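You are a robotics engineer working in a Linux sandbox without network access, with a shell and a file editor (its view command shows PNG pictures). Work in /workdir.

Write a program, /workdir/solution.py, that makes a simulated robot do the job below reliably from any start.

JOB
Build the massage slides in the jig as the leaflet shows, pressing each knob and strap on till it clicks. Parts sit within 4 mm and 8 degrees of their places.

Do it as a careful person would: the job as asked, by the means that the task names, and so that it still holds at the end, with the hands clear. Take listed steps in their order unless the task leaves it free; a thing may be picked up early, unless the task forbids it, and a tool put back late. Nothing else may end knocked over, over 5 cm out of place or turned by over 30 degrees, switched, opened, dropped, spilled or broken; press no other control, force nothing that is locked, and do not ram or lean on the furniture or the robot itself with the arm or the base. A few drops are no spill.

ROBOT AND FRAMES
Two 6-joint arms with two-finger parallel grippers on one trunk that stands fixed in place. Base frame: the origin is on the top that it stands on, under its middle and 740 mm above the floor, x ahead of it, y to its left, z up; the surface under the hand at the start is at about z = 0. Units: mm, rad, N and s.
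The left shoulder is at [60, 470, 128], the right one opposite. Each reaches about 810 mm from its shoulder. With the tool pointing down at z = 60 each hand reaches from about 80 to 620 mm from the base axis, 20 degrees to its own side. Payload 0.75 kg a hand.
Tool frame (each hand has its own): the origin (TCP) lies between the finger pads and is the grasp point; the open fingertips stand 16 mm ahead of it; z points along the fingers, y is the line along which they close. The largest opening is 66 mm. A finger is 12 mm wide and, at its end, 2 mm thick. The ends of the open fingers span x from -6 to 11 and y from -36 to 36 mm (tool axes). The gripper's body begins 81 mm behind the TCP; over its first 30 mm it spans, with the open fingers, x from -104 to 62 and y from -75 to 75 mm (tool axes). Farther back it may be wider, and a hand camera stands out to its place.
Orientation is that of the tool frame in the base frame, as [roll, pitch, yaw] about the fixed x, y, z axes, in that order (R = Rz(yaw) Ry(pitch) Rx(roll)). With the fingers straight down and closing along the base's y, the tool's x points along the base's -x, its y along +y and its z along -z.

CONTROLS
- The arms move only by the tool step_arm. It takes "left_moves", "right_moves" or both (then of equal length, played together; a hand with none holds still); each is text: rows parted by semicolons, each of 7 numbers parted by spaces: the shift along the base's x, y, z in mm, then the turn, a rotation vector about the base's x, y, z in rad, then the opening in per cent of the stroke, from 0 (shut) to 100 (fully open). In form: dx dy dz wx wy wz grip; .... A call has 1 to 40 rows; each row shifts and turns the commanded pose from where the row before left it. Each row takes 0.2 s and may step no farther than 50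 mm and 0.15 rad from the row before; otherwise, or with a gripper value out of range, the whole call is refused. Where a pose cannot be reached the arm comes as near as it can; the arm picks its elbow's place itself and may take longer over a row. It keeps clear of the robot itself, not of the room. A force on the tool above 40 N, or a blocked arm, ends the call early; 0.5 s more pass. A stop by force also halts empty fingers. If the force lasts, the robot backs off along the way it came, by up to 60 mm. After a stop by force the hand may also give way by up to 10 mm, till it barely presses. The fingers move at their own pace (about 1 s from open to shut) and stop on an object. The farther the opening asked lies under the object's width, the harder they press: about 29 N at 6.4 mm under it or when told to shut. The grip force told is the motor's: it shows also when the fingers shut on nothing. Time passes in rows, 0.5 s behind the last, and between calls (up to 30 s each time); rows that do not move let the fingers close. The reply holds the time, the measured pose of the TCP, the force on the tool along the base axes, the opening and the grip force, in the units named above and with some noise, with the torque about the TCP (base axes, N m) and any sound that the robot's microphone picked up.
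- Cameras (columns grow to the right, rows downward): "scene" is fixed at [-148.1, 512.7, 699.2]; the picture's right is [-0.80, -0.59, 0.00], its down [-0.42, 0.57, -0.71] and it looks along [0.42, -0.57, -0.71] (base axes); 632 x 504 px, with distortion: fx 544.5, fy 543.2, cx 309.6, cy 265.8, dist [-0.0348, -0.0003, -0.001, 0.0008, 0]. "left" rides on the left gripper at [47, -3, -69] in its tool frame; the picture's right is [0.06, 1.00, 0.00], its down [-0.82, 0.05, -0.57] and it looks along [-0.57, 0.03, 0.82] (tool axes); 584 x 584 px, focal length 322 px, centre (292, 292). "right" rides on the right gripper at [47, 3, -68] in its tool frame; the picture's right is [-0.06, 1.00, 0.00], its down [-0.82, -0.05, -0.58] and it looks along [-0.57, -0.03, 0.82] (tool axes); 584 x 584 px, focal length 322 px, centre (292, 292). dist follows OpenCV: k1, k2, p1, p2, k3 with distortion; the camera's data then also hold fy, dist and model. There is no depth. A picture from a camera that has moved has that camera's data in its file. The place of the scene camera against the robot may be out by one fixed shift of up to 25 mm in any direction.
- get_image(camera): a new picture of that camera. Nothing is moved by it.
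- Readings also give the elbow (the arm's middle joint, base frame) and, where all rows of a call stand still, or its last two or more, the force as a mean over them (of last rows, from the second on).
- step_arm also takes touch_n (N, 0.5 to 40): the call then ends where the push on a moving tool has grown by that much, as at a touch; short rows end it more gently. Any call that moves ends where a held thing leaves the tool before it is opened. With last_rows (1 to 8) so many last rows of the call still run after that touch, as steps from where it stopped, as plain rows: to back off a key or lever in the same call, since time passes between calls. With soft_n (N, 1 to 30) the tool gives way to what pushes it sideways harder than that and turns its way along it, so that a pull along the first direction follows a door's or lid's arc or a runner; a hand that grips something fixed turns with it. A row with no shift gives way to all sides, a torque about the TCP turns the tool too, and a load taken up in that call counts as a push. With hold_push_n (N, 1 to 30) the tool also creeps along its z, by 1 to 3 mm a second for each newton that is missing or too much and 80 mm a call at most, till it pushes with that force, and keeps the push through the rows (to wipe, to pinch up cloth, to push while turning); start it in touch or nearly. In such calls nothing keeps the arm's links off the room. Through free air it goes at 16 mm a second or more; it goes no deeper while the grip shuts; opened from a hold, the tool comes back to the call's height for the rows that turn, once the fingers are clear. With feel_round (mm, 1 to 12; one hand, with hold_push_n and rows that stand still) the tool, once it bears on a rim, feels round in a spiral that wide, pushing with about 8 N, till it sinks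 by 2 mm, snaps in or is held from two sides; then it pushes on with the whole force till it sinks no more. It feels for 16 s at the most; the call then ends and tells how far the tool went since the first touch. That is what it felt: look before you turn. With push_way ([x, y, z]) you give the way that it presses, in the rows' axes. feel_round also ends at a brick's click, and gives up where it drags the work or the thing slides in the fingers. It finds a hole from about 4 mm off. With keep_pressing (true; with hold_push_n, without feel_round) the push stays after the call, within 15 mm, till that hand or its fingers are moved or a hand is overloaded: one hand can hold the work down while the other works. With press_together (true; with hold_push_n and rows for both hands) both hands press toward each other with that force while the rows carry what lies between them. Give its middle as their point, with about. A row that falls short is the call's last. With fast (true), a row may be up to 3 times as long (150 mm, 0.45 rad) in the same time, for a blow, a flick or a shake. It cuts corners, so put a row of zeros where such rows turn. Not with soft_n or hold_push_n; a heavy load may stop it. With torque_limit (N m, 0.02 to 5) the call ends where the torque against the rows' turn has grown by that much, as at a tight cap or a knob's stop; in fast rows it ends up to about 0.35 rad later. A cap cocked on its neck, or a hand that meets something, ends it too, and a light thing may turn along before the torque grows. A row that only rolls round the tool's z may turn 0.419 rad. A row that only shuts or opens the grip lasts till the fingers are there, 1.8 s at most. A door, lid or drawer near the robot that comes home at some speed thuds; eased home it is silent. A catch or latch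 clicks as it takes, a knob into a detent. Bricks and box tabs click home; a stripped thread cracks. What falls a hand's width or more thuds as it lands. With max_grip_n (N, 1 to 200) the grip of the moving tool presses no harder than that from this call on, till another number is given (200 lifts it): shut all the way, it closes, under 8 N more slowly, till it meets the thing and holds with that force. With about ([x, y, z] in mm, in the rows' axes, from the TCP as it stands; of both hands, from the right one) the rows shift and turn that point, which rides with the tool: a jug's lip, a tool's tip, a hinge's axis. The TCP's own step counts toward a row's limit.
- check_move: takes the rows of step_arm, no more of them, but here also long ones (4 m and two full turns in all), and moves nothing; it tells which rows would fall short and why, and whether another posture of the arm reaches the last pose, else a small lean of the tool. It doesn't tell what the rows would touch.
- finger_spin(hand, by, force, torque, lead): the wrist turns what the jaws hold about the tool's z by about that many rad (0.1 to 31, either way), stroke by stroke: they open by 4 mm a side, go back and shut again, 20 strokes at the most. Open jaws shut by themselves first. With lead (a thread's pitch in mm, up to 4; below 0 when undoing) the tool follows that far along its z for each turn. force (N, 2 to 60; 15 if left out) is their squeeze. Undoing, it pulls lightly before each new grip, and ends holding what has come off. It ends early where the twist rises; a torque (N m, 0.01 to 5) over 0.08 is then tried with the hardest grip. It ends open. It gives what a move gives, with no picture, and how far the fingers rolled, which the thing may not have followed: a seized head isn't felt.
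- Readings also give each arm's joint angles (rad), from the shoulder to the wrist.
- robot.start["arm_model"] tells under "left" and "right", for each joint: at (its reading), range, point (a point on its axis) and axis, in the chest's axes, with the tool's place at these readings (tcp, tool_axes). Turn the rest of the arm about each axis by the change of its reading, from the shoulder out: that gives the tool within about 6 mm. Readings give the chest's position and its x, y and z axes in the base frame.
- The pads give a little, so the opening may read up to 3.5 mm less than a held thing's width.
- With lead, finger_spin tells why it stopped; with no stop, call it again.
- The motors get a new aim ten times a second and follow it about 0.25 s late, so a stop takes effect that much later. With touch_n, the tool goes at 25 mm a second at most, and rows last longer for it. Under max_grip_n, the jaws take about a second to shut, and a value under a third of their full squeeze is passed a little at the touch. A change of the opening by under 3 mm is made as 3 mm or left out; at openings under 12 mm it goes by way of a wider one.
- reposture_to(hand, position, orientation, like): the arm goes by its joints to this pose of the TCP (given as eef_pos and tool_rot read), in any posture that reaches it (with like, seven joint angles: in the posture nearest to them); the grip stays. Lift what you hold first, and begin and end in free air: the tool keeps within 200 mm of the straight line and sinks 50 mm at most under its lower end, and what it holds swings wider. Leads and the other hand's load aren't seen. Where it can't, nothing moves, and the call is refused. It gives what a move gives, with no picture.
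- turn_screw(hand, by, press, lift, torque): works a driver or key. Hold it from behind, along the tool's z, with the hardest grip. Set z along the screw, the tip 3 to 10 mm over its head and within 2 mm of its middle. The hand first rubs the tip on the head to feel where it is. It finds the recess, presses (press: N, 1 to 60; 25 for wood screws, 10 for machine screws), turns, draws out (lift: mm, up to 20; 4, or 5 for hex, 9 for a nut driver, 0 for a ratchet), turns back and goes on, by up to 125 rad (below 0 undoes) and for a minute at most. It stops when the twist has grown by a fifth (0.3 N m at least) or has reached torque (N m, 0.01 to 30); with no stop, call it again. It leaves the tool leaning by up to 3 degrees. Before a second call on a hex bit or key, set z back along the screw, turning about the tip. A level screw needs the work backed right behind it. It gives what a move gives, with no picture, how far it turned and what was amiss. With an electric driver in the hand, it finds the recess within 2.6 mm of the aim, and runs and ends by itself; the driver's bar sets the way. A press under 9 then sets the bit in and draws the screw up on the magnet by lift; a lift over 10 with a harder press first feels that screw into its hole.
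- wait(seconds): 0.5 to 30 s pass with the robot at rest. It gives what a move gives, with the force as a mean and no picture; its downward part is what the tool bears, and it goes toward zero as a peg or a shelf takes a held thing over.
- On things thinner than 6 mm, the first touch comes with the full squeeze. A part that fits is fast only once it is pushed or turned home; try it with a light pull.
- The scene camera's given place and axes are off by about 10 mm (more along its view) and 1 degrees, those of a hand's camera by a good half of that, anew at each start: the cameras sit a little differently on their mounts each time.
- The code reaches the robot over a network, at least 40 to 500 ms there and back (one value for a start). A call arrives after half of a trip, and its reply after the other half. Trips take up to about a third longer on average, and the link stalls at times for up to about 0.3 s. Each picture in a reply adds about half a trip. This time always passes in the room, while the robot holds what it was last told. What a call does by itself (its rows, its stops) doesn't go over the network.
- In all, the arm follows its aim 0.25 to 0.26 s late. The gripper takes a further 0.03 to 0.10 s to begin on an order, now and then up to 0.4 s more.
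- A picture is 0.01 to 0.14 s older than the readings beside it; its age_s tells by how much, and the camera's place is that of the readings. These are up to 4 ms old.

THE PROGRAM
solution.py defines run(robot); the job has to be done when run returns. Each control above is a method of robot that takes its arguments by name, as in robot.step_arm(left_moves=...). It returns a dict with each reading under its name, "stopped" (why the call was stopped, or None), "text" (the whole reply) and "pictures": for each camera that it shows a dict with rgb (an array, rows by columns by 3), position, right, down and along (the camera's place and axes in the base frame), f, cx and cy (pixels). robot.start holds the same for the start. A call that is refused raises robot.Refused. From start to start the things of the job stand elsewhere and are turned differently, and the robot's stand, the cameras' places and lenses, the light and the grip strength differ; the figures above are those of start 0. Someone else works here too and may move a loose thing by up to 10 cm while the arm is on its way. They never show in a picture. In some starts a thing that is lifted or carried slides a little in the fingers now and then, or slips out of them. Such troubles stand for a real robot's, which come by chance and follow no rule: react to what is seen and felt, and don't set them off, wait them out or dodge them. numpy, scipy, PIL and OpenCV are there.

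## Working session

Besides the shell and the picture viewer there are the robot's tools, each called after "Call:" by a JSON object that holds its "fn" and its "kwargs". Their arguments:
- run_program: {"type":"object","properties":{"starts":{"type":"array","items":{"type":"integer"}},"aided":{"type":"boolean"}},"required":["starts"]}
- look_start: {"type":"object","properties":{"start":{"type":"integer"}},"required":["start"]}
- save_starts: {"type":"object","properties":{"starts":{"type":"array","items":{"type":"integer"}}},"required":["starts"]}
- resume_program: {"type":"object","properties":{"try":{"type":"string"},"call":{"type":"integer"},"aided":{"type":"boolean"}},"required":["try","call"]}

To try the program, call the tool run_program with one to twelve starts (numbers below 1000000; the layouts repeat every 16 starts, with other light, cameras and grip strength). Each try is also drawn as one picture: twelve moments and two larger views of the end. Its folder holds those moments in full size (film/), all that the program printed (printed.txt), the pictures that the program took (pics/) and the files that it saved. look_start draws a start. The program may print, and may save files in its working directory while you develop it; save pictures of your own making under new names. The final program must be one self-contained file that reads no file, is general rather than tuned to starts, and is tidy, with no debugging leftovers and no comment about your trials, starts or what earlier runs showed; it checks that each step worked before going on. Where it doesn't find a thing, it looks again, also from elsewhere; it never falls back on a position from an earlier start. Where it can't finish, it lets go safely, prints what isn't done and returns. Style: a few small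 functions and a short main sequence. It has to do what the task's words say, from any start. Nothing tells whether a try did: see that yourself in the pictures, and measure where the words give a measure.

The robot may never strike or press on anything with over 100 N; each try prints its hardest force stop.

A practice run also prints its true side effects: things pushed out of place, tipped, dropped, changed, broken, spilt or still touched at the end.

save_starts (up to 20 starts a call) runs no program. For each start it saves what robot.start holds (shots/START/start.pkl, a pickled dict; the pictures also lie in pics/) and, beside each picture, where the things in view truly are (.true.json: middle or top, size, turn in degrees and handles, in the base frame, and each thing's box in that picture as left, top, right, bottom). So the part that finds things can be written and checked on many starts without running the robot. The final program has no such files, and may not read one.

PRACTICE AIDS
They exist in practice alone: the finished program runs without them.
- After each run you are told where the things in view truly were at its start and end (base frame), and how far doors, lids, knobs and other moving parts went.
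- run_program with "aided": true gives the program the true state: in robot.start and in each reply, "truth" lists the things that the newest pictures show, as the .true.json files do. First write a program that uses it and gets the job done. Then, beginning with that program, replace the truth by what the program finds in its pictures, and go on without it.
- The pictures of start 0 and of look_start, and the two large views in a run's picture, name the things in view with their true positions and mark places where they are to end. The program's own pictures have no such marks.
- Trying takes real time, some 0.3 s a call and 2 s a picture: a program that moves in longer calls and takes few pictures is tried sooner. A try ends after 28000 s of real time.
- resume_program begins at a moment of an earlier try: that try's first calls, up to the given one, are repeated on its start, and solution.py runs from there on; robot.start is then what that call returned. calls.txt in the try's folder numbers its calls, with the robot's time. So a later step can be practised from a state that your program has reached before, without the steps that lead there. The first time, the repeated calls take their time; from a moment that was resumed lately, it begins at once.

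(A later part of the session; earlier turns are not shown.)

```bash
cd /workdir/src; cat world.py work.py
```

```text
# ---------------------------------------------------------------- the bench

SURVEY = [(170, 690, 0), (300, 660, 0), (260, 420, 0), (400, 480, -0.2), (400, 200, -0.2), (300, 170, 0), (170, 200, 0)]
UPRIGHT_YAWS = np.radians(np.arange(-130, -49, 4))
WORK_AREA = np.array([(25, -690), (720, 560)])      # x in the base frame, y counted from the jig


class Thing:
    """Something on the table: where it was last seen, and where it was put in its place (its home), if it was."""

    def __init__(self, kind, pose):
        self.kind, self.pose, self.home = kind, pose, None

    @property
    def at(self):
        return apply(self.pose, np.mean(self.kind.bounds, 0))

    @property
    def box(self):
        return box(self.pose, *self.kind.bounds)

    @property
    def shape(self):
        return self.kind.solid, self.pose


class Bench:
    """The two arms and all that is known about the table."""

    def __init__(self, robot):
        self.arms = [Arm(robot, side) for side in SHOULDER]
        self.jig = self.working = None
        self.things, self.shots, self.misses = [], [], []
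        self.dice = np.random.default_rng(0)

    def all(self, *kinds):
        return [t for t in self.things if any(t.kind is kind for kind in kinds)]

    def obstacles(self, but=None):
        return FIXTURES + [t.box for t in self.things if t is not but]

    def backdrop(self, kind):
        """The shapes against which a part's outline does not show."""
        if kind is not STRAP:
            return []
        return ([(rim, self.jig.pose) for rim in RIMS] + [(ARM_FOOT, frame(p * (1, 1, 0))) for p in SHOULDER.values()]
                + [(slot, sole.pose) for slot, sole in product(SLOTS, self.all(*SOLES.values()))]
                + [t.shape for t in self.all(STRAP) if t.home is not None])

    def in_work_area(self, pts):
        p = pts[..., :2] - (0, self.jig.at[1])
        return ((p > WORK_AREA[0]) & (p < WORK_AREA[1])).all(-1)

    def level_at(self, point, but=None):
        """The height of whatever a small part would lie on there."""
        under = [t.pose[2, 3] for t in self.all(JIG, TRAY, *SOLES.values())
                 if t is not but and (abs(apply(inv(t.pose), point)[:2]) < t.kind.bounds[1][:2]).all()]
        return round(max(under, default=0))

    def go(self, arm, goal, within=6.0, load=None):
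        """Take one arm to a pose, with the other one out of its way. `load` is the part that it holds."""
        if self.working not in (None, arm):
            self.park(self.working)
        self.working = arm
        if arm.adrift:
            arm.take_aim()
        balls = hand_balls(max(arm.opening, arm.grip))
        if load:
            carried = np.array(load.kind.balls, float)
            carried[:, :3] = apply(inv(arm.pose) @ load.pose, carried[:, :3])
            balls = np.vstack([balls, carried])
        arm.run(route(arm, goal, balls, self.obstacles(load)), within)

    def park(self, arm):
        self.go(arm, frame((280, -MIRROR[arm.side] * 620, 320), tool_down(0)), 20)
        self.working = None

    def look_from(self, arm, T):
        arm.grip = FULL_OPENING
        self.go(arm, T, 12)
        return arm.look()

    def look_at(self, point):
        """A picture of a place, from one of the easier viewpoints."""
        choices = []
        for arm in self.arms:
            views, lean = viewpoints(arm, point, (240, 300), self.obstacles())
            cost = 3 * lean + abs(arm.joints(views)) @ (0, 0, 0, 1, 0, 0.4) + 0.6 * (arm is not self.working)
            choices += zip(cost + self.dice.random(len(cost)), [arm] * len(cost), views)
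        if choices:
            return self.look_from(*min(choices, key=lambda c: c[0])[1:])

    def collect(self, kind, sights):
        """Add the parts of a kind that are new in some pictures. `sights` holds (picture, place, spread)."""
        fits = []
        for shot, near, spread in sights:
            levels = {self.level_at(near + (x, y, 0)) for x, y in product(np.linspace(-spread, spread, 9), repeat=2)}
            anywhere = kind.cell < 4 and spread < 200
            view = shot.without([t.shape for t in self.all(kind, LEAFLET)] + self.backdrop(kind))
            for level in levels if anywhere else [0]:
                fits += [f for f in spot(view, kind, near, spread, level)
                         if not anywhere or self.level_at(Thing(kind, f.pose).at) == level]
        for found in sorted(fits, key=lambda f: -f.count * f.share ** 3):
            new = Thing(kind, found.pose)
            taken = FIXTURES[1:] + [t.box for t in self.all(kind)]
            doubts = sum(k is kind and norm(place - new.at) < 15 for k, place in self.misses)
            if len(self.all(kind)) < kind.count and self.in_work_area(new.at) and distance(new.at, taken) > 5 and doubts < 2:
                self.things.append(new)
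                LOG('  found', kind.name, new.at, found.share, found.count, 'truth', near_truth(new))

    def hunt(self, kinds, hints):
        """Look at the hinted places, then at ever farther ones, until no part of those kinds is missing."""
        grid = [np.array((x, y + self.jig.at[1], 0)) for x in (100, 250, 400, 550) for y in range(-600, 501, 180)]
        grid.sort(key=lambda p: norm(p - hints).min())
        for count in (4, len(grid), len(grid)):
            for point in [*hints, *hints, *grid[:count]]:
                missing = [kind for kind in kinds if len(self.all(kind)) < kind.count]
                if not missing:
                    return
                LOG('  hunt', [k.name for k in missing], point)
                shot = self.look_at(point)
                KEEP(shot, 'hunt', missing[0], frame(point))
                for kind in missing if shot else []:
                    self.collect(kind, [(shot, point, 170)])
            self.misses = []
        raise Trouble('a %s was not found' % missing[0].name)

    def lose(self, thing):
        self.things.remove(thing)
        self.misses.append((thing.kind, thing.at))

    def survey(self):
        self.park(self.arms[1])
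        self.shots = []
        for arm in self.arms:
            shots = [self.look_from(arm, frame((x, -MIRROR[arm.side] * y, 330), tool_down(0, lean))) for x, y, lean in SURVEY]
            arm.learn_camera(shots)
            self.shots += shots

    def recalibrate(self):
        self.jig.pose = calibrate(self.arms, self.jig.pose)
        for shot in self.shots:
            shot.develop()

    def find_jig(self):
        fits = [f for shot in self.shots for f in spot_jig(shot, (330, 0), 520)]
        if not fits:
            raise Trouble('the jig was not found')
        self.jig = Thing(JIG, max(fits, key=lambda f: f.count).pose)
        self.things = [self.jig]
        for found in fits:
            if norm(found.pose[:3, 3] - self.jig.at) < 150:
                note(found.shot, JIG, found.pose)
        for shot, kind in product(self.shots, SOLES.values()):
            for found in spot(shot, kind, *sight_of(shot)[1:]):
                note(shot, kind, found.pose, SOLE_HEIGHT)
        self.recalibrate()

    def find_leaflet(self):
        shots = [s for s in self.shots if np.isnan([seen.level for seen in s.arm.sightings]).any()]
        score, T = search(shots, LEAFLET_PROBES, apply(self.jig.pose, (0, 220, 0)), 170, UPRIGHT_YAWS, 5)[0]
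        best = max((fit(s, T, leaflet_marks, [15, 15, 3, 0.01, 0.01, 0.06], (10, 8, 5, 3, 2)) for s in shots),
                   key=lambda f: f.count * f.share)
        self.things.append(Thing(LEAFLET, (best.pose if agrees(best, LEAFLET) else T) @ LEAFLET_FACE))

    def calibrate_on(self, arm, thing, count):
        """Look at the jig or a sole from postures that differ as much as they can."""
        views, lean = viewpoints(arm, thing.at, (240, 320, 420), self.obstacles())
        q = arm.joints(views)
        easy = (abs(q[:, 5]) < 2.0) & (abs(q[:, 3]) < 0.7) & (views[:, 2, 3] < 330)
        views, q, lean = views[easy], q[easy], lean[easy]
        taken, picks = [s.q for s in arm.sightings] or [arm.q], []
        for _ in range(min(count, len(views))):
            picks.append((norm((q[:, None] - taken) * (2, 2, 2, 1.5, 1, 0.6)).min(1) - lean).argmax())
            taken.append(q[picks[-1]])
        for i in sorted(picks, key=lambda i: q[i, 5]):
            shot = self.look_from(arm, views[i])
            self.shots.append(shot)
            for found in spot_jig(shot, thing.at, 100) if thing is self.jig else spot(shot, thing.kind, thing.at, 140):
                note(shot, thing.kind, found.pose, np.nan if thing is self.jig else SOLE_HEIGHT)
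        self.recalibrate()
        LOG('calibrated', arm.side, thing.kind.name, len(picks), len(arm.sightings), self.jig.pose[:2, 3], np.degrees(arm.errors[:6]), arm.errors[6:9], np.degrees(arm.errors[9:]))

    def take_stock(self, kinds):
        """Find the large parts anew, in the pictures so far and, if need be, in more."""
        self.things = self.all(JIG, LEAFLET)
        for kind in kinds:
            self.collect(kind, [sight_of(shot) for shot in self.shots])
        self.hunt(kinds, apply(self.jig.pose, [(400, 0, 0), (-400, 0, 0)]))

    def get_to_know(self):
        self.survey()
        self.find_jig()
        self.find_leaflet()
        self.take_stock(SOLES.values())
        for arm in self.arms[::-1]:
            self.calibrate_on(arm, self.jig, 5)
            self.calibrate_on(arm, min(self.all(*SOLES.values()), key=lambda t: norm(t.at - SHOULDER[arm.side])), 3)
        self.take_stock([*SOLES.values(), TRAY, STRAP])
        self.hunt(KNOBS.values(), np.array([t.at for t in self.all(TRAY)]))

    def free_stops(self, thing):
        """Poses in which a part could be laid down on the bare table."""
        kind, boxes = thing.kind, self.obstacles(thing)[1:]
        spots = [(x, y + self.jig.at[1], 0) for x in range(70, 480, 40) for y in range(-520, 441, 40)]
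        yaws = turns(1 if len(kind.symmetries) > 2 else 12)
        poses = np.concatenate([frame(np.array(spots)[:, None], rot(Z, yaws)).reshape(-1, 4, 4) @ rest.pose for rest in kind.rests])
        balls = np.array(kind.balls, float)
        poses = poses[self.in_work_area(apply(poses, balls[:, :3]) - (25, 0, 0)).all(1)]
        poses = poses[clearance(poses, balls, [box(frame(), (0, 0, 0), (1, 1, 1))] + boxes) > 22]
        return self.dice.permutation(poses)[:700]


def sight_of(shot):
    """A picture with the place that it shows best, and how far round it."""
    return shot, shot.on_plane(shot.centre * (1, 0.65), 0), int(shot.pose[2, 3])


def spot_jig(shot, near, spread):
    score, T = search([shot], JIG_PROBES, near, spread, UPRIGHT_YAWS, JIG.cell)[0]
    found = score > 0.2 and fit(shot, raised(T, JIG_HEIGHT), jig_marks, [15] * 3 + [0.06] * 3, (10, 10, 6, 4, 3, 2))
    return [found] if found and found.share > 0.7 else []


# ---------------------------------------------------------------- handling a part

PADS = frame((2.5, 0, 11))
SHIFTS = [frame(p) for p in ((0, 0, 0), (5, 0, 0), (-5, 0, 0), (0, 0, 5))]
PIVOTS = [PADS @ frame(R=rot(Y, a)) @ inv(PADS) for a in np.arange(-7, 8) * 0.07]


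class Errand:
    """One arm takes a part and brings it to its place, or to a stop on the way there."""

    def __init__(self, bench, thing, hop):
        self.bench, self.thing, self.hop = bench, thing, hop
        self.arm, self.kind, self.held, self.measured = hop.arm, thing.kind, None, False

    def others(self, but=None, above=0.0):
        """The shapes of the parts that may hide it in a picture: those that reach above a height."""
        return [t.shape for t in self.bench.all(STRAP, *KNOBS.values(), *SOLES.values()) if t is not but and t.at[2] > above]

    def find_lying(self, shot, shift):
        """Bring the part's pose up to date. Gives the shift and turn from where it was thought to be."""
        shot = shot.without(self.others(self.thing, self.thing.at[2] - 12) + self.bench.backdrop(self.kind))
        found = refit(shot, self.kind, self.thing.pose, shift)
        if not agrees(found, self.kind):
            found = [*spot(shot, self.kind, self.thing.at, 15, self.bench.level_at(self.thing.at, self.thing)), found][0]
        LOG('  lying', self.kind.name, found.share, found.count, gap(self.thing.pose, found.pose), 'truth', near_truth(Thing(self.kind, found.pose)))
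        KEEP(shot, 'lying', self.kind, found.pose)
        if found.share < min(0.65, self.kind.least) or found.count < 25:
            self.bench.lose(self.thing)
            raise Trouble('the %s is not where it was' % self.kind.name)
        change, self.thing.pose = gap(self.thing.pose, found.pose), found.pose
        return change

    def find_held(self):
        """Take a picture, and measure in it how the part sits in the fingers, in which it may have slid."""
        def marks(s, T):
            return [(pts * scale[:3], tangents * scale[:3], *look) for pts, tangents, *look in kind.marks(s, T * scale)]

        def after(slide, rise, reaches):
            found = fit(view, shot.tool @ slide @ self.held, marks, (3, 1.5, rise, sway, sway, sway), reaches, shot.tool[:3, :3])
            inside = kind.solid.mask(view, found.pose * scale) * view.free > 0
            fill = likely[inside].sum() / (inside.sum() + 1)
            return found.share * min(1, fill / 0.9) ** 3 * min(1, found.count / 22), found.pose

        shot, kind, grip, scale = self.arm.look(), self.kind, self.hop.grip, np.ones(4)
        if not self.holds():
            raise Trouble('the %s has slipped out of the fingers' % kind.name)
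        if grip.squashes is not None and shot.opening < 0.85 * grip.width:
            scale[grip.squashes] = max(0.47, shot.opening / grip.width)
        view, sway = shot.without(self.bench.backdrop(kind)), kind.sway if grip.final else 0.1
        likely = (view.tone('tan') > 0) == kind.name.endswith('sole')
        merit, pose = after(frame(), 0.03, (4, 3, 2)) if self.measured else after(frame(), 2.5, (16, 12, 8, 5, 3, 2))
        if merit < 0.68 or not grip.final:
            slides = [shift @ pivot for shift, pivot in product(SHIFTS, PIVOTS if sway > 1e-3 else [frame()])]
            other = max((after(slide, 2.5, (20, 16, 12, 8, 5, 3, 2)) for slide in slides), key=lambda f: f[0])
            LOG('  slid?', merit, other[0])
            merit, pose = other if other[0] > merit + 0.1 else (merit, pose)
        LOG('  held', merit, gap(self.held, inv(shot.tool) @ pose), (inv(shot.tool) @ pose)[:3, 3], 'open', self.arm.opening)
        KEEP(view, 'held', kind, pose, squash=(grip.squashes, grip.width))
        if merit > (0.55 if grip.final else 0.8):
            self.held, self.measured = inv(shot.tool) @ pose, True
        elif grip.final:
            raise Trouble('the %s does not sit well in the fingers' % kind.name)
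        self.thing.pose = shot.tool @ self.held
        return shot

    def holds(self):
        return self.arm.grip == 0 and self.arm.opening > 0.3 * self.hop.grip.width

    def take(self):
        arm, thing, local = self.arm, self.thing, self.hop.local
        arm.grip = self.hop.grip.opening
        self.bench.go(arm, thing.pose @ local @ BACK, 3)
        change = self.find_lying(arm.look(), 8)
        if norm(change[:3]) > 15 or norm(change[3:]) > 0.2:
            raise Trouble('the %s has been moved' % self.kind.name)
        arm.move(thing.pose @ local @ frame((0, 0, -22)), 2)
        arm.move(thing.pose @ local, 1.2)
        self.held = inv(arm.pose) @ thing.pose
        arm.set_grip(0)
        LOG('  gripped', arm.opening, arm.force, gap(thing.pose @ local, arm.pose))
        if not self.holds():
            raise Trouble('the fingers shut beside the %s' % self.kind.name)
        arm.move(raised(arm.pose, 40), 6)
        self.find_held()

    def carry_over(self, pose, height):
        self.thing.pose = self.arm.pose @ self.held
        self.bench.go(self.arm, raised(pose, height) @ inv(self.held), 2.5, self.thing)

    def height_over(self, pose):
        return (self.arm.pose @ self.held)[2, 3] - pose[2, 3]

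    def lower(self, pose, heights):
        """Go down in short steps, each of which makes up for the error of the one before, until the part bears."""
        for height in heights:
            q = self.arm.steer(raised(pose, height) @ inv(self.held), self.held[:3, 3])
            if not self.arm.follow([q], height > self.kind.entry):
                raise Trouble('the %s was stopped on its way down' % self.kind.name)
            LOG('   down', height, (self.arm.pose @ self.held)[:3, 3] - pose[:3, 3], self.arm.force)
            if self.height_over(pose) > height + 3 and self.arm.force[2] > 7:
                return

    def release(self):
        """Open the fingers and draw back. Gives a picture from there."""
        self.thing.pose = self.arm.pose @ self.held
        self.arm.relax()
        self.arm.set_grip(self.hop.grip.opening)
        self.arm.move(self.arm.pose @ BACK, 8)
        return self.arm.look()

    def set_down(self, pose):
        self.carry_over(pose, 35)
        self.find_held()
        self.lower(pose, (20, 14, 10, 6, 3, 0, -3))
        self.find_lying(self.release(), 8)

    def find_base(self, shot, base):
        """Bring the pose of the jig or of a sole in it up to date."""
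        def near(T):
            return fit(shot, T, base.kind.marks, [3] * 3 + [0.015] * 3, (12, 8, 5, 3, 2))

        shot = shot.without(self.others(base, base.at[2]))
        found = near(base.pose)
        if found.share < 0.85 and base is not self.bench.jig:
            starts = [frame((x, y, 0)) @ base.home for x, y in product((-4, 0, 4), repeat=2)]
            found = max([found, *map(near, starts)], key=lambda f: f.share * f.count)
        LOG('  base', found.share, found.count, gap(base.pose, found.pose))
        KEEP(shot, 'base', base.kind, found.pose)
        if agrees(found, base.kind):
            base.pose = found.pose
        elif base is not self.bench.jig:
            raise Trouble('the %s is not seen under the %s' % (base.kind.name, self.kind.name))

    def align(self, base, seat):
        """Hover ever lower over the part's place, measuring both in each picture. Gives the part's goal."""
        form = inv(base.pose @ seat) @ self.hop.target
        form = min(self.kind.symmetries, key=lambda S: norm(gap(form, S)[3:]))
        for i, height in enumerate(self.kind.hovers):
            if i:
                self.arm.move(raised(base.pose @ seat @ form, height) @ inv(self.held), 1.5)
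            else:
                self.carry_over(base.pose @ seat @ form, height)
            self.find_base(self.find_held(), base)
        return base.pose @ seat @ form

    def press(self, goal):
        """Push the part on until it clicks; where it stands on a rim, let the hand feel for the way in."""
        arm, entry = self.arm, self.kind.entry
        arm.heard = ''
        self.lower(goal, (entry + 2.5, entry + 0.5, *np.arange(entry - 2, -1.5, -2.5)))
        for _ in range(10):
            if arm.clicked or arm.force[2] > (12 if self.height_over(goal) > entry - 2.5 else 27):
                break
            arm.push(6)
            LOG('   push', (arm.pose @ self.held)[:3, 3] - goal[:3, 3], arm.force)
        for force in (19, 28):
            if not arm.clicked:
                arm.send([], hold=5, hold_push_n=force, feel_round=3, push_way=[0, 0, -1])
                LOG('   felt', force, (arm.pose @ self.held)[:3, 3] - goal[:3, 3], arm.force)
        return arm.clicked

    def put_in_place(self, base, seat):
        goal = self.align(base, seat)
        if base is self.bench.jig:
            self.lower(goal, (10, 7.5, 4, 0, -3))
            return self.check_seated(goal, seat)
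        clicked = self.press(goal)
        KEEP(self.arm.look(), 'seated' if clicked else 'stuck', self.kind, goal, base=base.pose, held=self.held, seat=seat, basekind=base.kind.name)
        if not clicked:
            raise Trouble('the %s did not click' % self.kind.name)
        KEEP(self.release(), 'after', self.kind, goal, base=base.pose, held=self.held, seat=seat, basekind=base.kind.name)
        self.thing.pose = self.thing.home = goal
        LOG('  still clicked', self.arm.clicked)

    def check_seated(self, goal, seat):
        shot = self.release()
        self.thing.pose = goal
        self.find_lying(shot, 4)
        jig = fit(shot.without(self.others()), self.bench.jig.pose, jig_marks, [3] * 3 + [0.015] * 3, (8, 5, 3, 2))
        off = gap(jig.pose @ seat, self.thing.pose)
        LOG('  seated', jig.share, jig.count, off)
        if norm(off[:2]) > 3.2 or off[2] > 2.5 or norm(off[3:]) > 0.035:
            raise Trouble('the %s does not lie flat in its pocket' % self.kind.name)
        self.thing.home = self.thing.pose

    def give_up(self, origin):
        """After trouble: lay a part that is still held back where it came from; else open and draw back."""
        if self.holds():
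            self.arm.move(raised(self.arm.pose, 20), 8)
            self.carry_over(origin, 35)
            self.lower(origin, (20, 15, 10, 6, 3, 0))
            self.release()
        elif self.arm.grip == 0:
            self.release()
            self.bench.lose(self.thing)


# ---------------------------------------------------------------- the job

Step = namedtuple('Step', 'kind base seat')
STEPS = ([Step(kind, JIG, frame((POCKET_X * MIRROR[foot], 0, SOLE_HEIGHT))) for foot, kind in SOLES.items()]
         + [Step(KNOBS[colour], SOLES[foot], frame((x * MIRROR[foot], y, 0)))
            for colour, foot in product(KNOBS, SOLES) for x, y, c in PEGS if c == colour]
         + [Step(STRAP, sole, frame((0, SLOT_Y, 0))) for sole in SOLES.values()])


def choose(bench, steps):
    """The loose part to use for the first step, so that those for the later ones have short ways, too."""
    kind = steps[0].kind
    if len(bench.all(kind)) < kind.count:
        bench.hunt([kind], np.array([place * (1, 1, 0) for k, place in bench.misses if k is kind][-1:]))
    loose = [t for t in bench.all(kind) if t.home is None]
    goals = [bench.all(step.base)[0].pose @ step.seat for step in steps if step.kind is kind]
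    return loose[optimize.linear_sum_assignment([[norm(t.at - T[:3, 3]) ** 2 for t in loose] for T in goals])[1][0]]


def install(bench, steps):
    """Do the first of these steps, in as many moves and attempts as that takes."""
    kind, base, seat = steps[0].kind, bench.all(steps[0].base)[0], steps[0].seat
    for _ in range(14):
        thing = choose(bench, steps)
        STATE(bench, len(STEPS) - len(steps))
        task = (bench.arms, kind, thing.pose, base.pose @ seat)
        hop = first_hop(*task, [], bench.obstacles(thing)) or first_hop(*task, bench.free_stops(thing), bench.obstacles(thing))
        if not hop:
            raise Trouble('no way was found for the %s' % kind.name)
        errand, origin = Errand(bench, thing, hop), thing.pose
        try:
            errand.take()
            if hop.last:
                return errand.put_in_place(base, seat)
            errand.set_down(hop.target)
        except Trouble as why:
            LOG('TROUBLE', why)
            errand.give_up(origin)
    raise Trouble('a %s could not be put in its place' % kind.name)
```

```bash
cd /workdir/src; cat kinds.py calib.py dbg.py cfg.py dev.py; cat ../build.sh
```

```text
# A Rest is a way in which a loose part lies on a level: its pose there, the pattern that it shows, the turns to try.
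# A Grip is a tool pose in the part's frame, with the width held, the opening to come with, a cost, the axis along
# which the part is squashed by it (if any), whether the part can be put in its place by it, and the cosine of the
# largest angle by which the tool may lean in it.
# A Kind tells how many of a part there are, how it looks (solid, marks, rests; the grid to search on, the share of
# marks that must agree, how far a fit may turn it), what room it takes (bounds, balls) and how it is handled
# (symmetries, grips, the heights over its place from which to look, and the one at which it begins to go in).
Rest = namedtuple('Rest', 'pose probes yaws')
Grip = namedtuple('Grip', 'pose width opening cost squashes final steep', defaults=(None, True, 0.5))
Kind = namedtuple('Kind', 'name count solid marks rests cell least sway bounds balls symmetries grips hovers entry',
                  defaults=(None,) * 5)


def turns(count, span=2 * np.pi):
    return np.arange(count) * span / count


def fingertips_at(point, R):
    return frame(point, R) @ frame((-2.5, 0, -16))


def outline_marks(solid, weights):
    return lambda shot, T, rough=False: [(*solid.contour(shot, T), weights, False)]


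def sole_kind(foot):
    slots = joined([along_loop(box_loop(s * SLOT_X, SLOT_Y, SLOT_HALF), 2.5) for s in (-1, 1)])
    rings = joined([circle(x * MIRROR[foot], y, RING_RADIUS[colour]) for x, y, colour in PEGS])
    lines = joined([along_loop(sole_loop(foot), 3), rings])
    edge = along_loop(sole_loop(foot, 2.7, -1), 3)

    def marks(shot, T, rough=False):
        if rough:
            return [(*far_side(shot, T, *edge), WARM, False), (*slots, DARK, False)]
        return [(*lines, BRIGHT, True), (*slots, DARK, False)]

    probes = [('tan', sole_loop(foot, -4), 2), ('tan', sole_loop(foot, 14), -2), ('tan', slots[0] * (0.97, 1, 1), -0.5),
              ('tan', rings[0], 0.5)]
    grips = [Grip(fingertips_at((0.5 * MIRROR[foot], -42, -12 + 5 * abs(lean)), tool_down(way * np.pi / 2, lean)),
                  57.5, FULL_OPENING, 6 * abs(lean) + 0.5 * (way < 0), X) for way in (1, -1) for lean in (0, -0.25, -0.5)]
    balls = [(x, y, -10, r) for x, y, r in ((0, -105, 16), (-18, -85, 13), (18, -85, 13), (0, -30, 13), (-33, 25, 13),
                                            (33, 25, 13), (-33, 75, 13), (33, 75, 13), (0, 108, 13))]
    rest = Rest(frame((0, 0, SOLE_HEIGHT)), [(t, moved(p, z=SOLE_HEIGHT), w) for t, p, w in probes], turns(72))
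    solid = Solid([sole_loop(foot, 2.8, z) * (width, 1, 1) for width, z in ((0, 0), (1, 0), (1, -SOLE_HEIGHT), (0, -SOLE_HEIGHT))])
    return Kind(foot + ' sole', 1, solid, marks, [rest], 4, 0.7, 0.1, ((-46, -121, -22), (46, 121, 0)), balls,
                frame()[None], grips, (70, 14), 7)


def knob_kind(colour, count, radius, height):
    dome = np.linspace(0, np.pi / 2, 5)
    profile = [(0, 0), (radius - 0.8, 0), (radius, 0.8),
               *zip(radius * np.cos(dome) ** 1.1, height * (0.63 + 0.37 * np.sin(dome) ** 1.1))]
    solid = Solid([moved(circle(0, 0, r, 20)[0], z=z) for r, z in profile], 1.5)
    probes = [(colour, moved(circle(0, 0, 0.5 * radius)[0], z=0.8 * height), 1),
              (colour, moved(circle(0, 0, radius + 8)[0], z=0.5 * height), -1)]
    grips = [Grip(fingertips_at((0, 0, 3.5 + 5 * abs(lean)), tool_down(0, lean)), 2 * radius, 2 * radius + 13,
                  12 * lean ** 2) for lean in (0, -0.2, -0.4, -0.55)]
    return Kind(colour + ' knob', count, solid, outline_marks(solid, ANY_CHANGE), [Rest(frame(), probes, [0])], 2, 0.55, 1e-4,
                ((-radius + 1, -radius + 1, 0), (radius - 1, radius - 1, height)), [(0, 0, height / 2, radius)],
                frame(R=rot(Z, turns(24))), grips, (28, 12), 7)


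# A strap as it stands in a sole: its tabs reach down from the origin, which lies in the sole's top face.
TAB_LENGTH, STRAP_HALF, STRAP_TOP = 13.0, 25.8, 56.0
ARCH = np.array([(37.3, 0), (37.0, 12.9), (36.0, 23.0), (34.1, 31.3), (31.4, 37.8), (28.2, 43.1), (24.4, 47.0),
                 (20.3, 49.9), (15.3, 52.0), (9.1, 53.3), (0, 53.7)])
ARCH = np.vstack([ARCH, ARCH[-2::-1] * (-1, 1)])


def strap_kind():
    d = np.gradient(ARCH, axis=0)
    outward = d[:, ::-1] * (1, -1) / norm(d)[:, None]
    tab = [(36.5, z, 1, 0, thick, wide) for z, thick, wide in ((-13, 0, 0), (-13, 1.6, 19), (-11.5, 1.9, 19.35), (0, 1.9, 19.35))]
    cuts = (tab + [(*p, *n, 2.3, STRAP_HALF) for p, n in zip(ARCH, outward)]
            + [(-x, z, -1, 0, thick, wide) for x, z, _, _, thick, wide in tab[::-1]])
    solid = Solid([[(x + i * thick * nx, j * wide, z + i * thick * nz) for i, j in ((1, 1), (1, -1), (-1, -1), (-1, 1))]
                   for x, z, nx, nz, thick, wide in cuts])

    def wall(grow, y):
        p = np.vstack([ARCH + grow * outward] + [[(s * (36.5 + grow), z)] for s in (-1, 1) for z in (-10, -4, 6)])
        return np.insert(p, 1, y, axis=1)

    def across(x, z, half):
        return np.array([(s * x, y, z) for s in (-1, 1) for y in np.linspace(-half, half, 7)])

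    lying = frame((0, 22, STRAP_HALF), rot(X, np.pi / 2))
    standing = frame((0, 0, TAB_LENGTH))
    mouth = np.array([(x, 0, z) for x in (-15, 0, 15) for z in (-25, -10, 5, 20)])
    shows = [(lying, [(wall(0, y), 1) for y in (-20, 0, 22)] + [(wall(16, y), -0.8) for y in (-26, 26)]
              + [(moved(mouth, y=y), -0.5) for y in (-26, 26)], turns(36)),
             (standing, [(across(x, z, 20), 1) for x, z in ((36, -6), (36, 25), (22, 50), (7, 54))]
              + [(along_loop(box_loop(0, 0, (55, 42), z), 10)[0], -1.5) for z in (-13, 50)], turns(18, np.pi))]
    rests = [Rest(T, [('dark', apply(T, p), w) for p, w in probes], yaws) for T, probes, yaws in shows]

    grips = [Grip(fingertips_at((0, 0, 44 + 5 * abs(lean)), tool_down(0, lean)), 2 * STRAP_HALF, FULL_OPENING,
                  12 * lean ** 2, Y) for lean in (0, -0.2, -0.4)]
    edge_on = rot(X, -np.pi / 2)
    for i, way, lean in product((1, 3, 6, 10, 14, 17, 19), (1, -1), (0, -0.35, -0.7)):
        along = np.arctan2(-d[i, 1] * way, d[i, 0] * way)
        pose = fingertips_at((ARCH[i, 0], 18, ARCH[i, 1]), edge_on @ tool_down(along, lean)) @ frame((0, 0, 7))
        grips.append(Grip(pose, 4.6, 30, 1 + 2 * abs(lean), final=False, steep=0.7))
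    for side, (yaw, lean) in product((-1, 1), ((np.pi / 2, -0.9), (np.pi / 2, -0.75), (-np.pi / 2, 0.6), (-np.pi / 2, 0.75))):
        grips.append(Grip(fingertips_at((37.1 * side, 11, 2), edge_on @ tool_down(yaw, lean)), 4.6, 24, 1, final=False))
    balls = [(x, y, z, 12) for x, z in ((-33, -1), (33, -1), (-23, 40), (23, 40)) for y in (-14, 14)]
    return Kind('strap', 2, solid, outline_marks(solid, DARK), rests, 3, 0.87, 0.015,
                ((-40, -26, -TAB_LENGTH), (40, 26, STRAP_TOP)), balls, frame(R=rot(Z, turns(2))), grips, (32, 18), TAB_LENGTH)


def tray_kind(half=(104, 56), floor=4.0):
    probes = [('tray', along_loop(box_loop(0, 0, np.add(half, grow), floor), 6)[0], weight)
              for grow, weight in ((-9, 1), (9, -1))]
    edge = along_loop(box_loop(0, 0, half, 2), 5)
    return Kind('tray', 2, slab((-half[0], -half[1], -floor), (*half, 0)),
                lambda shot, T, rough=False: [(*far_side(shot, T, *edge), DARK, False)],
                [Rest(frame((0, 0, floor)), probes, turns(36, np.pi))], 5, 0.5, 0.01, ((-half[0], -half[1], -floor), (*half, 0)))


def slab(low, high):
    middle, half = np.add(low, high) / 2, np.subtract(high, low) / 2
    return Solid([box_loop(*middle[:2], half[:2] * k, z) for k, z in ((0, low[2]), (1, low[2]), (1, high[2]), (0, high[2]))])


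SLOTS = [slab((x - SLOT_HALF[0], SLOT_Y - SLOT_HALF[1], -1), (x + SLOT_HALF[0], SLOT_Y + SLOT_HALF[1], 0))
         for x in (-SLOT_X, SLOT_X)]
ARM_FOOT = Solid([moved(circle(0, 0, r, 8)[0], z=z) for r, z in ((0, 0), (115, 0), (115, 25), (70, 30), (70, 150), (0, 150))])
SOLES = {foot: sole_kind(foot) for foot in MIRROR}
KNOBS = {'red': knob_kind('red', 6, 11.8, 16.3), 'green': knob_kind('green', 6, 9.85, 14.6),
         'white': knob_kind('white', 4, 8.15, 14.1)}
STRAP, TRAY = strap_kind(), tray_kind()
JIG = Kind('jig', 1, None, jig_marks, None, 5, 0.6, 0.02, ((-125, -135, -10), (125, 135, 7)))
LEAFLET = Kind('leaflet', 1, slab((-215, 0, -2), (215, 305, 0)), None, None, 5, 0.7, 0, ((-215, -150, -220), (215, 310, 0)))


def refit(shot, kind, T, shift=8.0):
    """The pose of a resting part that is thought to lie about at T."""
    reach = float(np.clip(shift * shot.f / norm(shot.pose[:3, 3] - T[:3, 3]), 4, 25))
    spin, rise = (0.1, 2 + 60 * kind.sway) if kind.sway > 1e-3 else (kind.sway, 0.2)
    rough = fit(shot, T, lambda s, P: kind.marks(s, P, True), (shift, shift, min(rise, 1.5), 1e-3, 1e-3, spin),
                (reach, reach, reach / 2, 4))
    return fit(shot, rough.pose, kind.marks, (shift, shift, rise, kind.sway, kind.sway, spin), (5, 4, 3, 2))


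def agrees(found, kind):
    return found.share > kind.least and found.count > 25


def spot(shot, kind, near, spread, level=0.0):
    """Fits of the parts of a kind that a picture shows around a place, the best first."""
    found = []
    for rest in kind.rests:
        probes = [(tone, moved(pts, z=level), weight) for tone, pts, weight in rest.probes]
        found += [refit(shot, kind, raised(T, level) @ rest.pose)
                  for score, T in search([shot], probes, near, spread, rest.yaws, kind.cell, kind.count) if score > 0.4]
    return sorted((f for f in found if agrees(f, kind)), key=lambda f: -f.count * f.share)


# ---------------------------------------------------------------- what the readings are out by

ERROR_SPREAD = np.array([0.03] * 6 + [1.0] * 3 + [0.008] * 3)
Sighting = namedtuple('Sighting', 'q seen weight level')


def note(shot, kind, T, level=np.nan):
    """Keep a good fit for the calibration: of the jig, or of a loose flat thing whose height `level` is known."""
    found = fit(shot, T, kind.marks, [15] * 3 + [0.06] * 3, (4, 3, 2))
    if found.share > 0.7 and found.count > 170:
        blur = 4 * inv(found.weight) + np.diag([0.5] * 3 + [0.003] * 3) ** 2
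        shot.arm.sightings.append(Sighting(shot.q, inv(shot.pose) @ found.pose, blur, level))


def calibrate(arms, jig):
    """Set the arms' errors so that all sightings agree. Gives the jig's pose."""
    sets = []
    for arm in arms:
        if arm.sightings:
            q, seen, blur, level = map(np.array, zip(*arm.sightings))
            loose = np.isfinite(level)
            blur[loose] += np.diag([1e6, 1e6, 0, 0, 0, 1e3])
            sets.append((arm, q, arm.mount @ seen, np.linalg.cholesky(inv(blur)), loose, np.where(loose, level, 0)))

    def jig_at(x):
        return frame((x[0], x[1], JIG_HEIGHT), rot(Z, x[2]))

    def misfit(x):
        out = []
        for (arm, q, seen, weight, loose, level), errors in zip(sets, x[3:].reshape(-1, 12)):
            T = arm.true_pose(q, errors) @ seen
            flat = frame(np.c_[T[:, :2, 3], level], rot(Z, yaw_of(T)))
            out += [np.einsum('ni,nij->nj', gap(T, np.where(loose[:, None, None], flat, jig_at(x))), weight).ravel(),
                    errors / ERROR_SPREAD]
        return np.concatenate(out)

    start = np.r_[jig[:2, 3], yaw_of(jig), np.ravel([s[0].errors for s in sets])]
    x = optimize.least_squares(misfit, start, loss='soft_l1', f_scale=2.0, x_scale='jac', max_nfev=25).x
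    for (arm, *_), errors in zip(sets, x[3:].reshape(-1, 12)):
        arm.errors = errors
    LOG('  calibration', len(misfit(x)) // 6, abs(misfit(x)).max(), misfit(x).std())
    return jig_at(x)


import pickle as _pk, time as _tm, traceback as _tb
np.set_printoptions(suppress=True, linewidth=220, precision=2)
class Logged:
    """dev only: records every call"""
    me = None
    def __init__(self, robot):
        self._r = robot; self.start = robot.start; self.Refused = robot.Refused; self.n = 0; self.truth = robot.start.get('truth'); Logged.me = self; self.last = robot.start
    def __getattr__(self, name):
        def call(**k):
            r = getattr(self._r, name)(**k); self.n += 1
            if r.get('truth'): self.truth = r['truth']
            if name != 'get_image': self.last = r
            lines = [l[:200] for l in r['text'].split('\n') if l and 'joints allow' not in l and not l.startswith(('left_', 'right_', 'chest', 'clock', 'stops so far'))]
            if name == 'get_image': lines = [l for l in lines if 'heard' in l]
            if lines: LOG('   said:', lines)
            return r
        return call
_log = open('log.txt', 'w'); _t0 = _tm.time(); _kept = open('kept.pkl', 'wb')
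def LOG(*a):
    print('[%d %ds]' % (Logged.me.n, _tm.time() - _t0), *[round(float(x), 2) if isinstance(x, (float, np.floating)) else x for x in a], file=_log, flush=True)
def dump(name, x):
    with open(name, 'wb') as f: _pk.dump(x, f)
def KEEP(shot, tag, kind, pose, **k):
    if shot is None: return
    a = shot.arm
    _pk.dump(dict(jpg=cv2.imencode('.jpg', shot.raw, [1, 97])[1], white=a.white.copy(), q=shot.q.copy(), side=a.side, mount=a.mount.copy(), opening=shot.opening, truth=a.robot.truth, n=a.robot.n, errors=a.errors.copy(), tag=tag, kind=kind.name, pose=pose, free=cv2.imencode('.png', shot.free)[1], **k), _kept); _kept.flush()
def near_truth(thing):
    c = [(np.array(t['centre']) - thing.at, t['tilt']) for t in (Logged.me.truth or []) if thing.kind.name.split()[0] in t['name'] and norm(np.array(t['centre']) - thing.at) < 60]
    return min(c, key=lambda x: norm(x[0])) if c else None
_states = open('states.pkl', 'wb')
def STATE(bench, job):
    _pk.dump(dict(n=Logged.me.n, job=job, arms=[{k: v for k, v in vars(a).items() if k not in ('robot', 'sightings', 'reply')} for a in bench.arms],
                  things=[(t.kind.name, t.pose, t.home) for t in bench.things], working=bench.working and bench.working.side), _states); _states.flush()
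def restored(robot):
    import base64, zlib
    d = _pk.loads(zlib.decompress(base64.b64decode(SAVED)))
    kinds = {k.name: k for k in [*SOLES.values(), *KNOBS.values(), STRAP, JIG, TRAY, LEAFLET]}
    init, Arm.__init__ = Arm.__init__, lambda *a: None
    bench = Bench(robot); Arm.__init__ = init
    for a, v in zip(bench.arms, d['arms']):
        vars(a).update(v); a.robot = robot; a.sightings = []
        a.reply = robot.start; a.adrift = v.get('adrift', False)
    for name, pose, placed in d['things']:
        bench.things.append(Thing(kinds[name], pose)); bench.things[-1].home = placed if not isinstance(placed, bool) else pose if placed else None
    bench.jig = bench.all(JIG)[0]; bench.working = {a.side: a for a in bench.arms}.get(d['working'])
    robot.n += d['n']
    return bench, d['job']
_joints = open('joints.pkl', 'wb')
def JOINTS(arm, reply, aims, rows, options):
    _pk.dump(dict(n=Logged.me.n, side=arm.side, before=arm.q.copy(), aims=np.array(aims), aim=arm.aim.copy(), q=inverse(arm.side, pose_in(reply, arm.side)), rows=rows, force=np.array(reply[arm.side + '_contact_force']), moment=reply[arm.side + '_moment'], opening=reply[arm.side + '_grip_width'], opt=bool(options), sag=arm.sag.copy(), grip=arm.grip), _joints); _joints.flush()
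SKIP = ()
SAVED = None
def run(robot):
    robot = Logged(robot)
    try:
        if SAVED:
            bench, first = restored(robot)
        else:
            bench, first = Bench(robot), 0
            bench.get_to_know()
        for i in range(first, len(STEPS)):
            if i not in SKIP:
                install(bench, STEPS[i:])
                LOG('DONE', i, STEPS[i].kind.name)
        bench.park(bench.working)
        LOG('ALL DONE'); print('all done')
    except Exception as e:
        LOG(_tb.format_exc()); print(repr(e))
#!/bin/bash
# usage: build.sh part1 part2 ...
cd /workdir; for p in "$@"; do cat src/$p.py; done > solution.py; python3 -c "import ast;ast.parse(open('/workdir/solution.py').read())"
```

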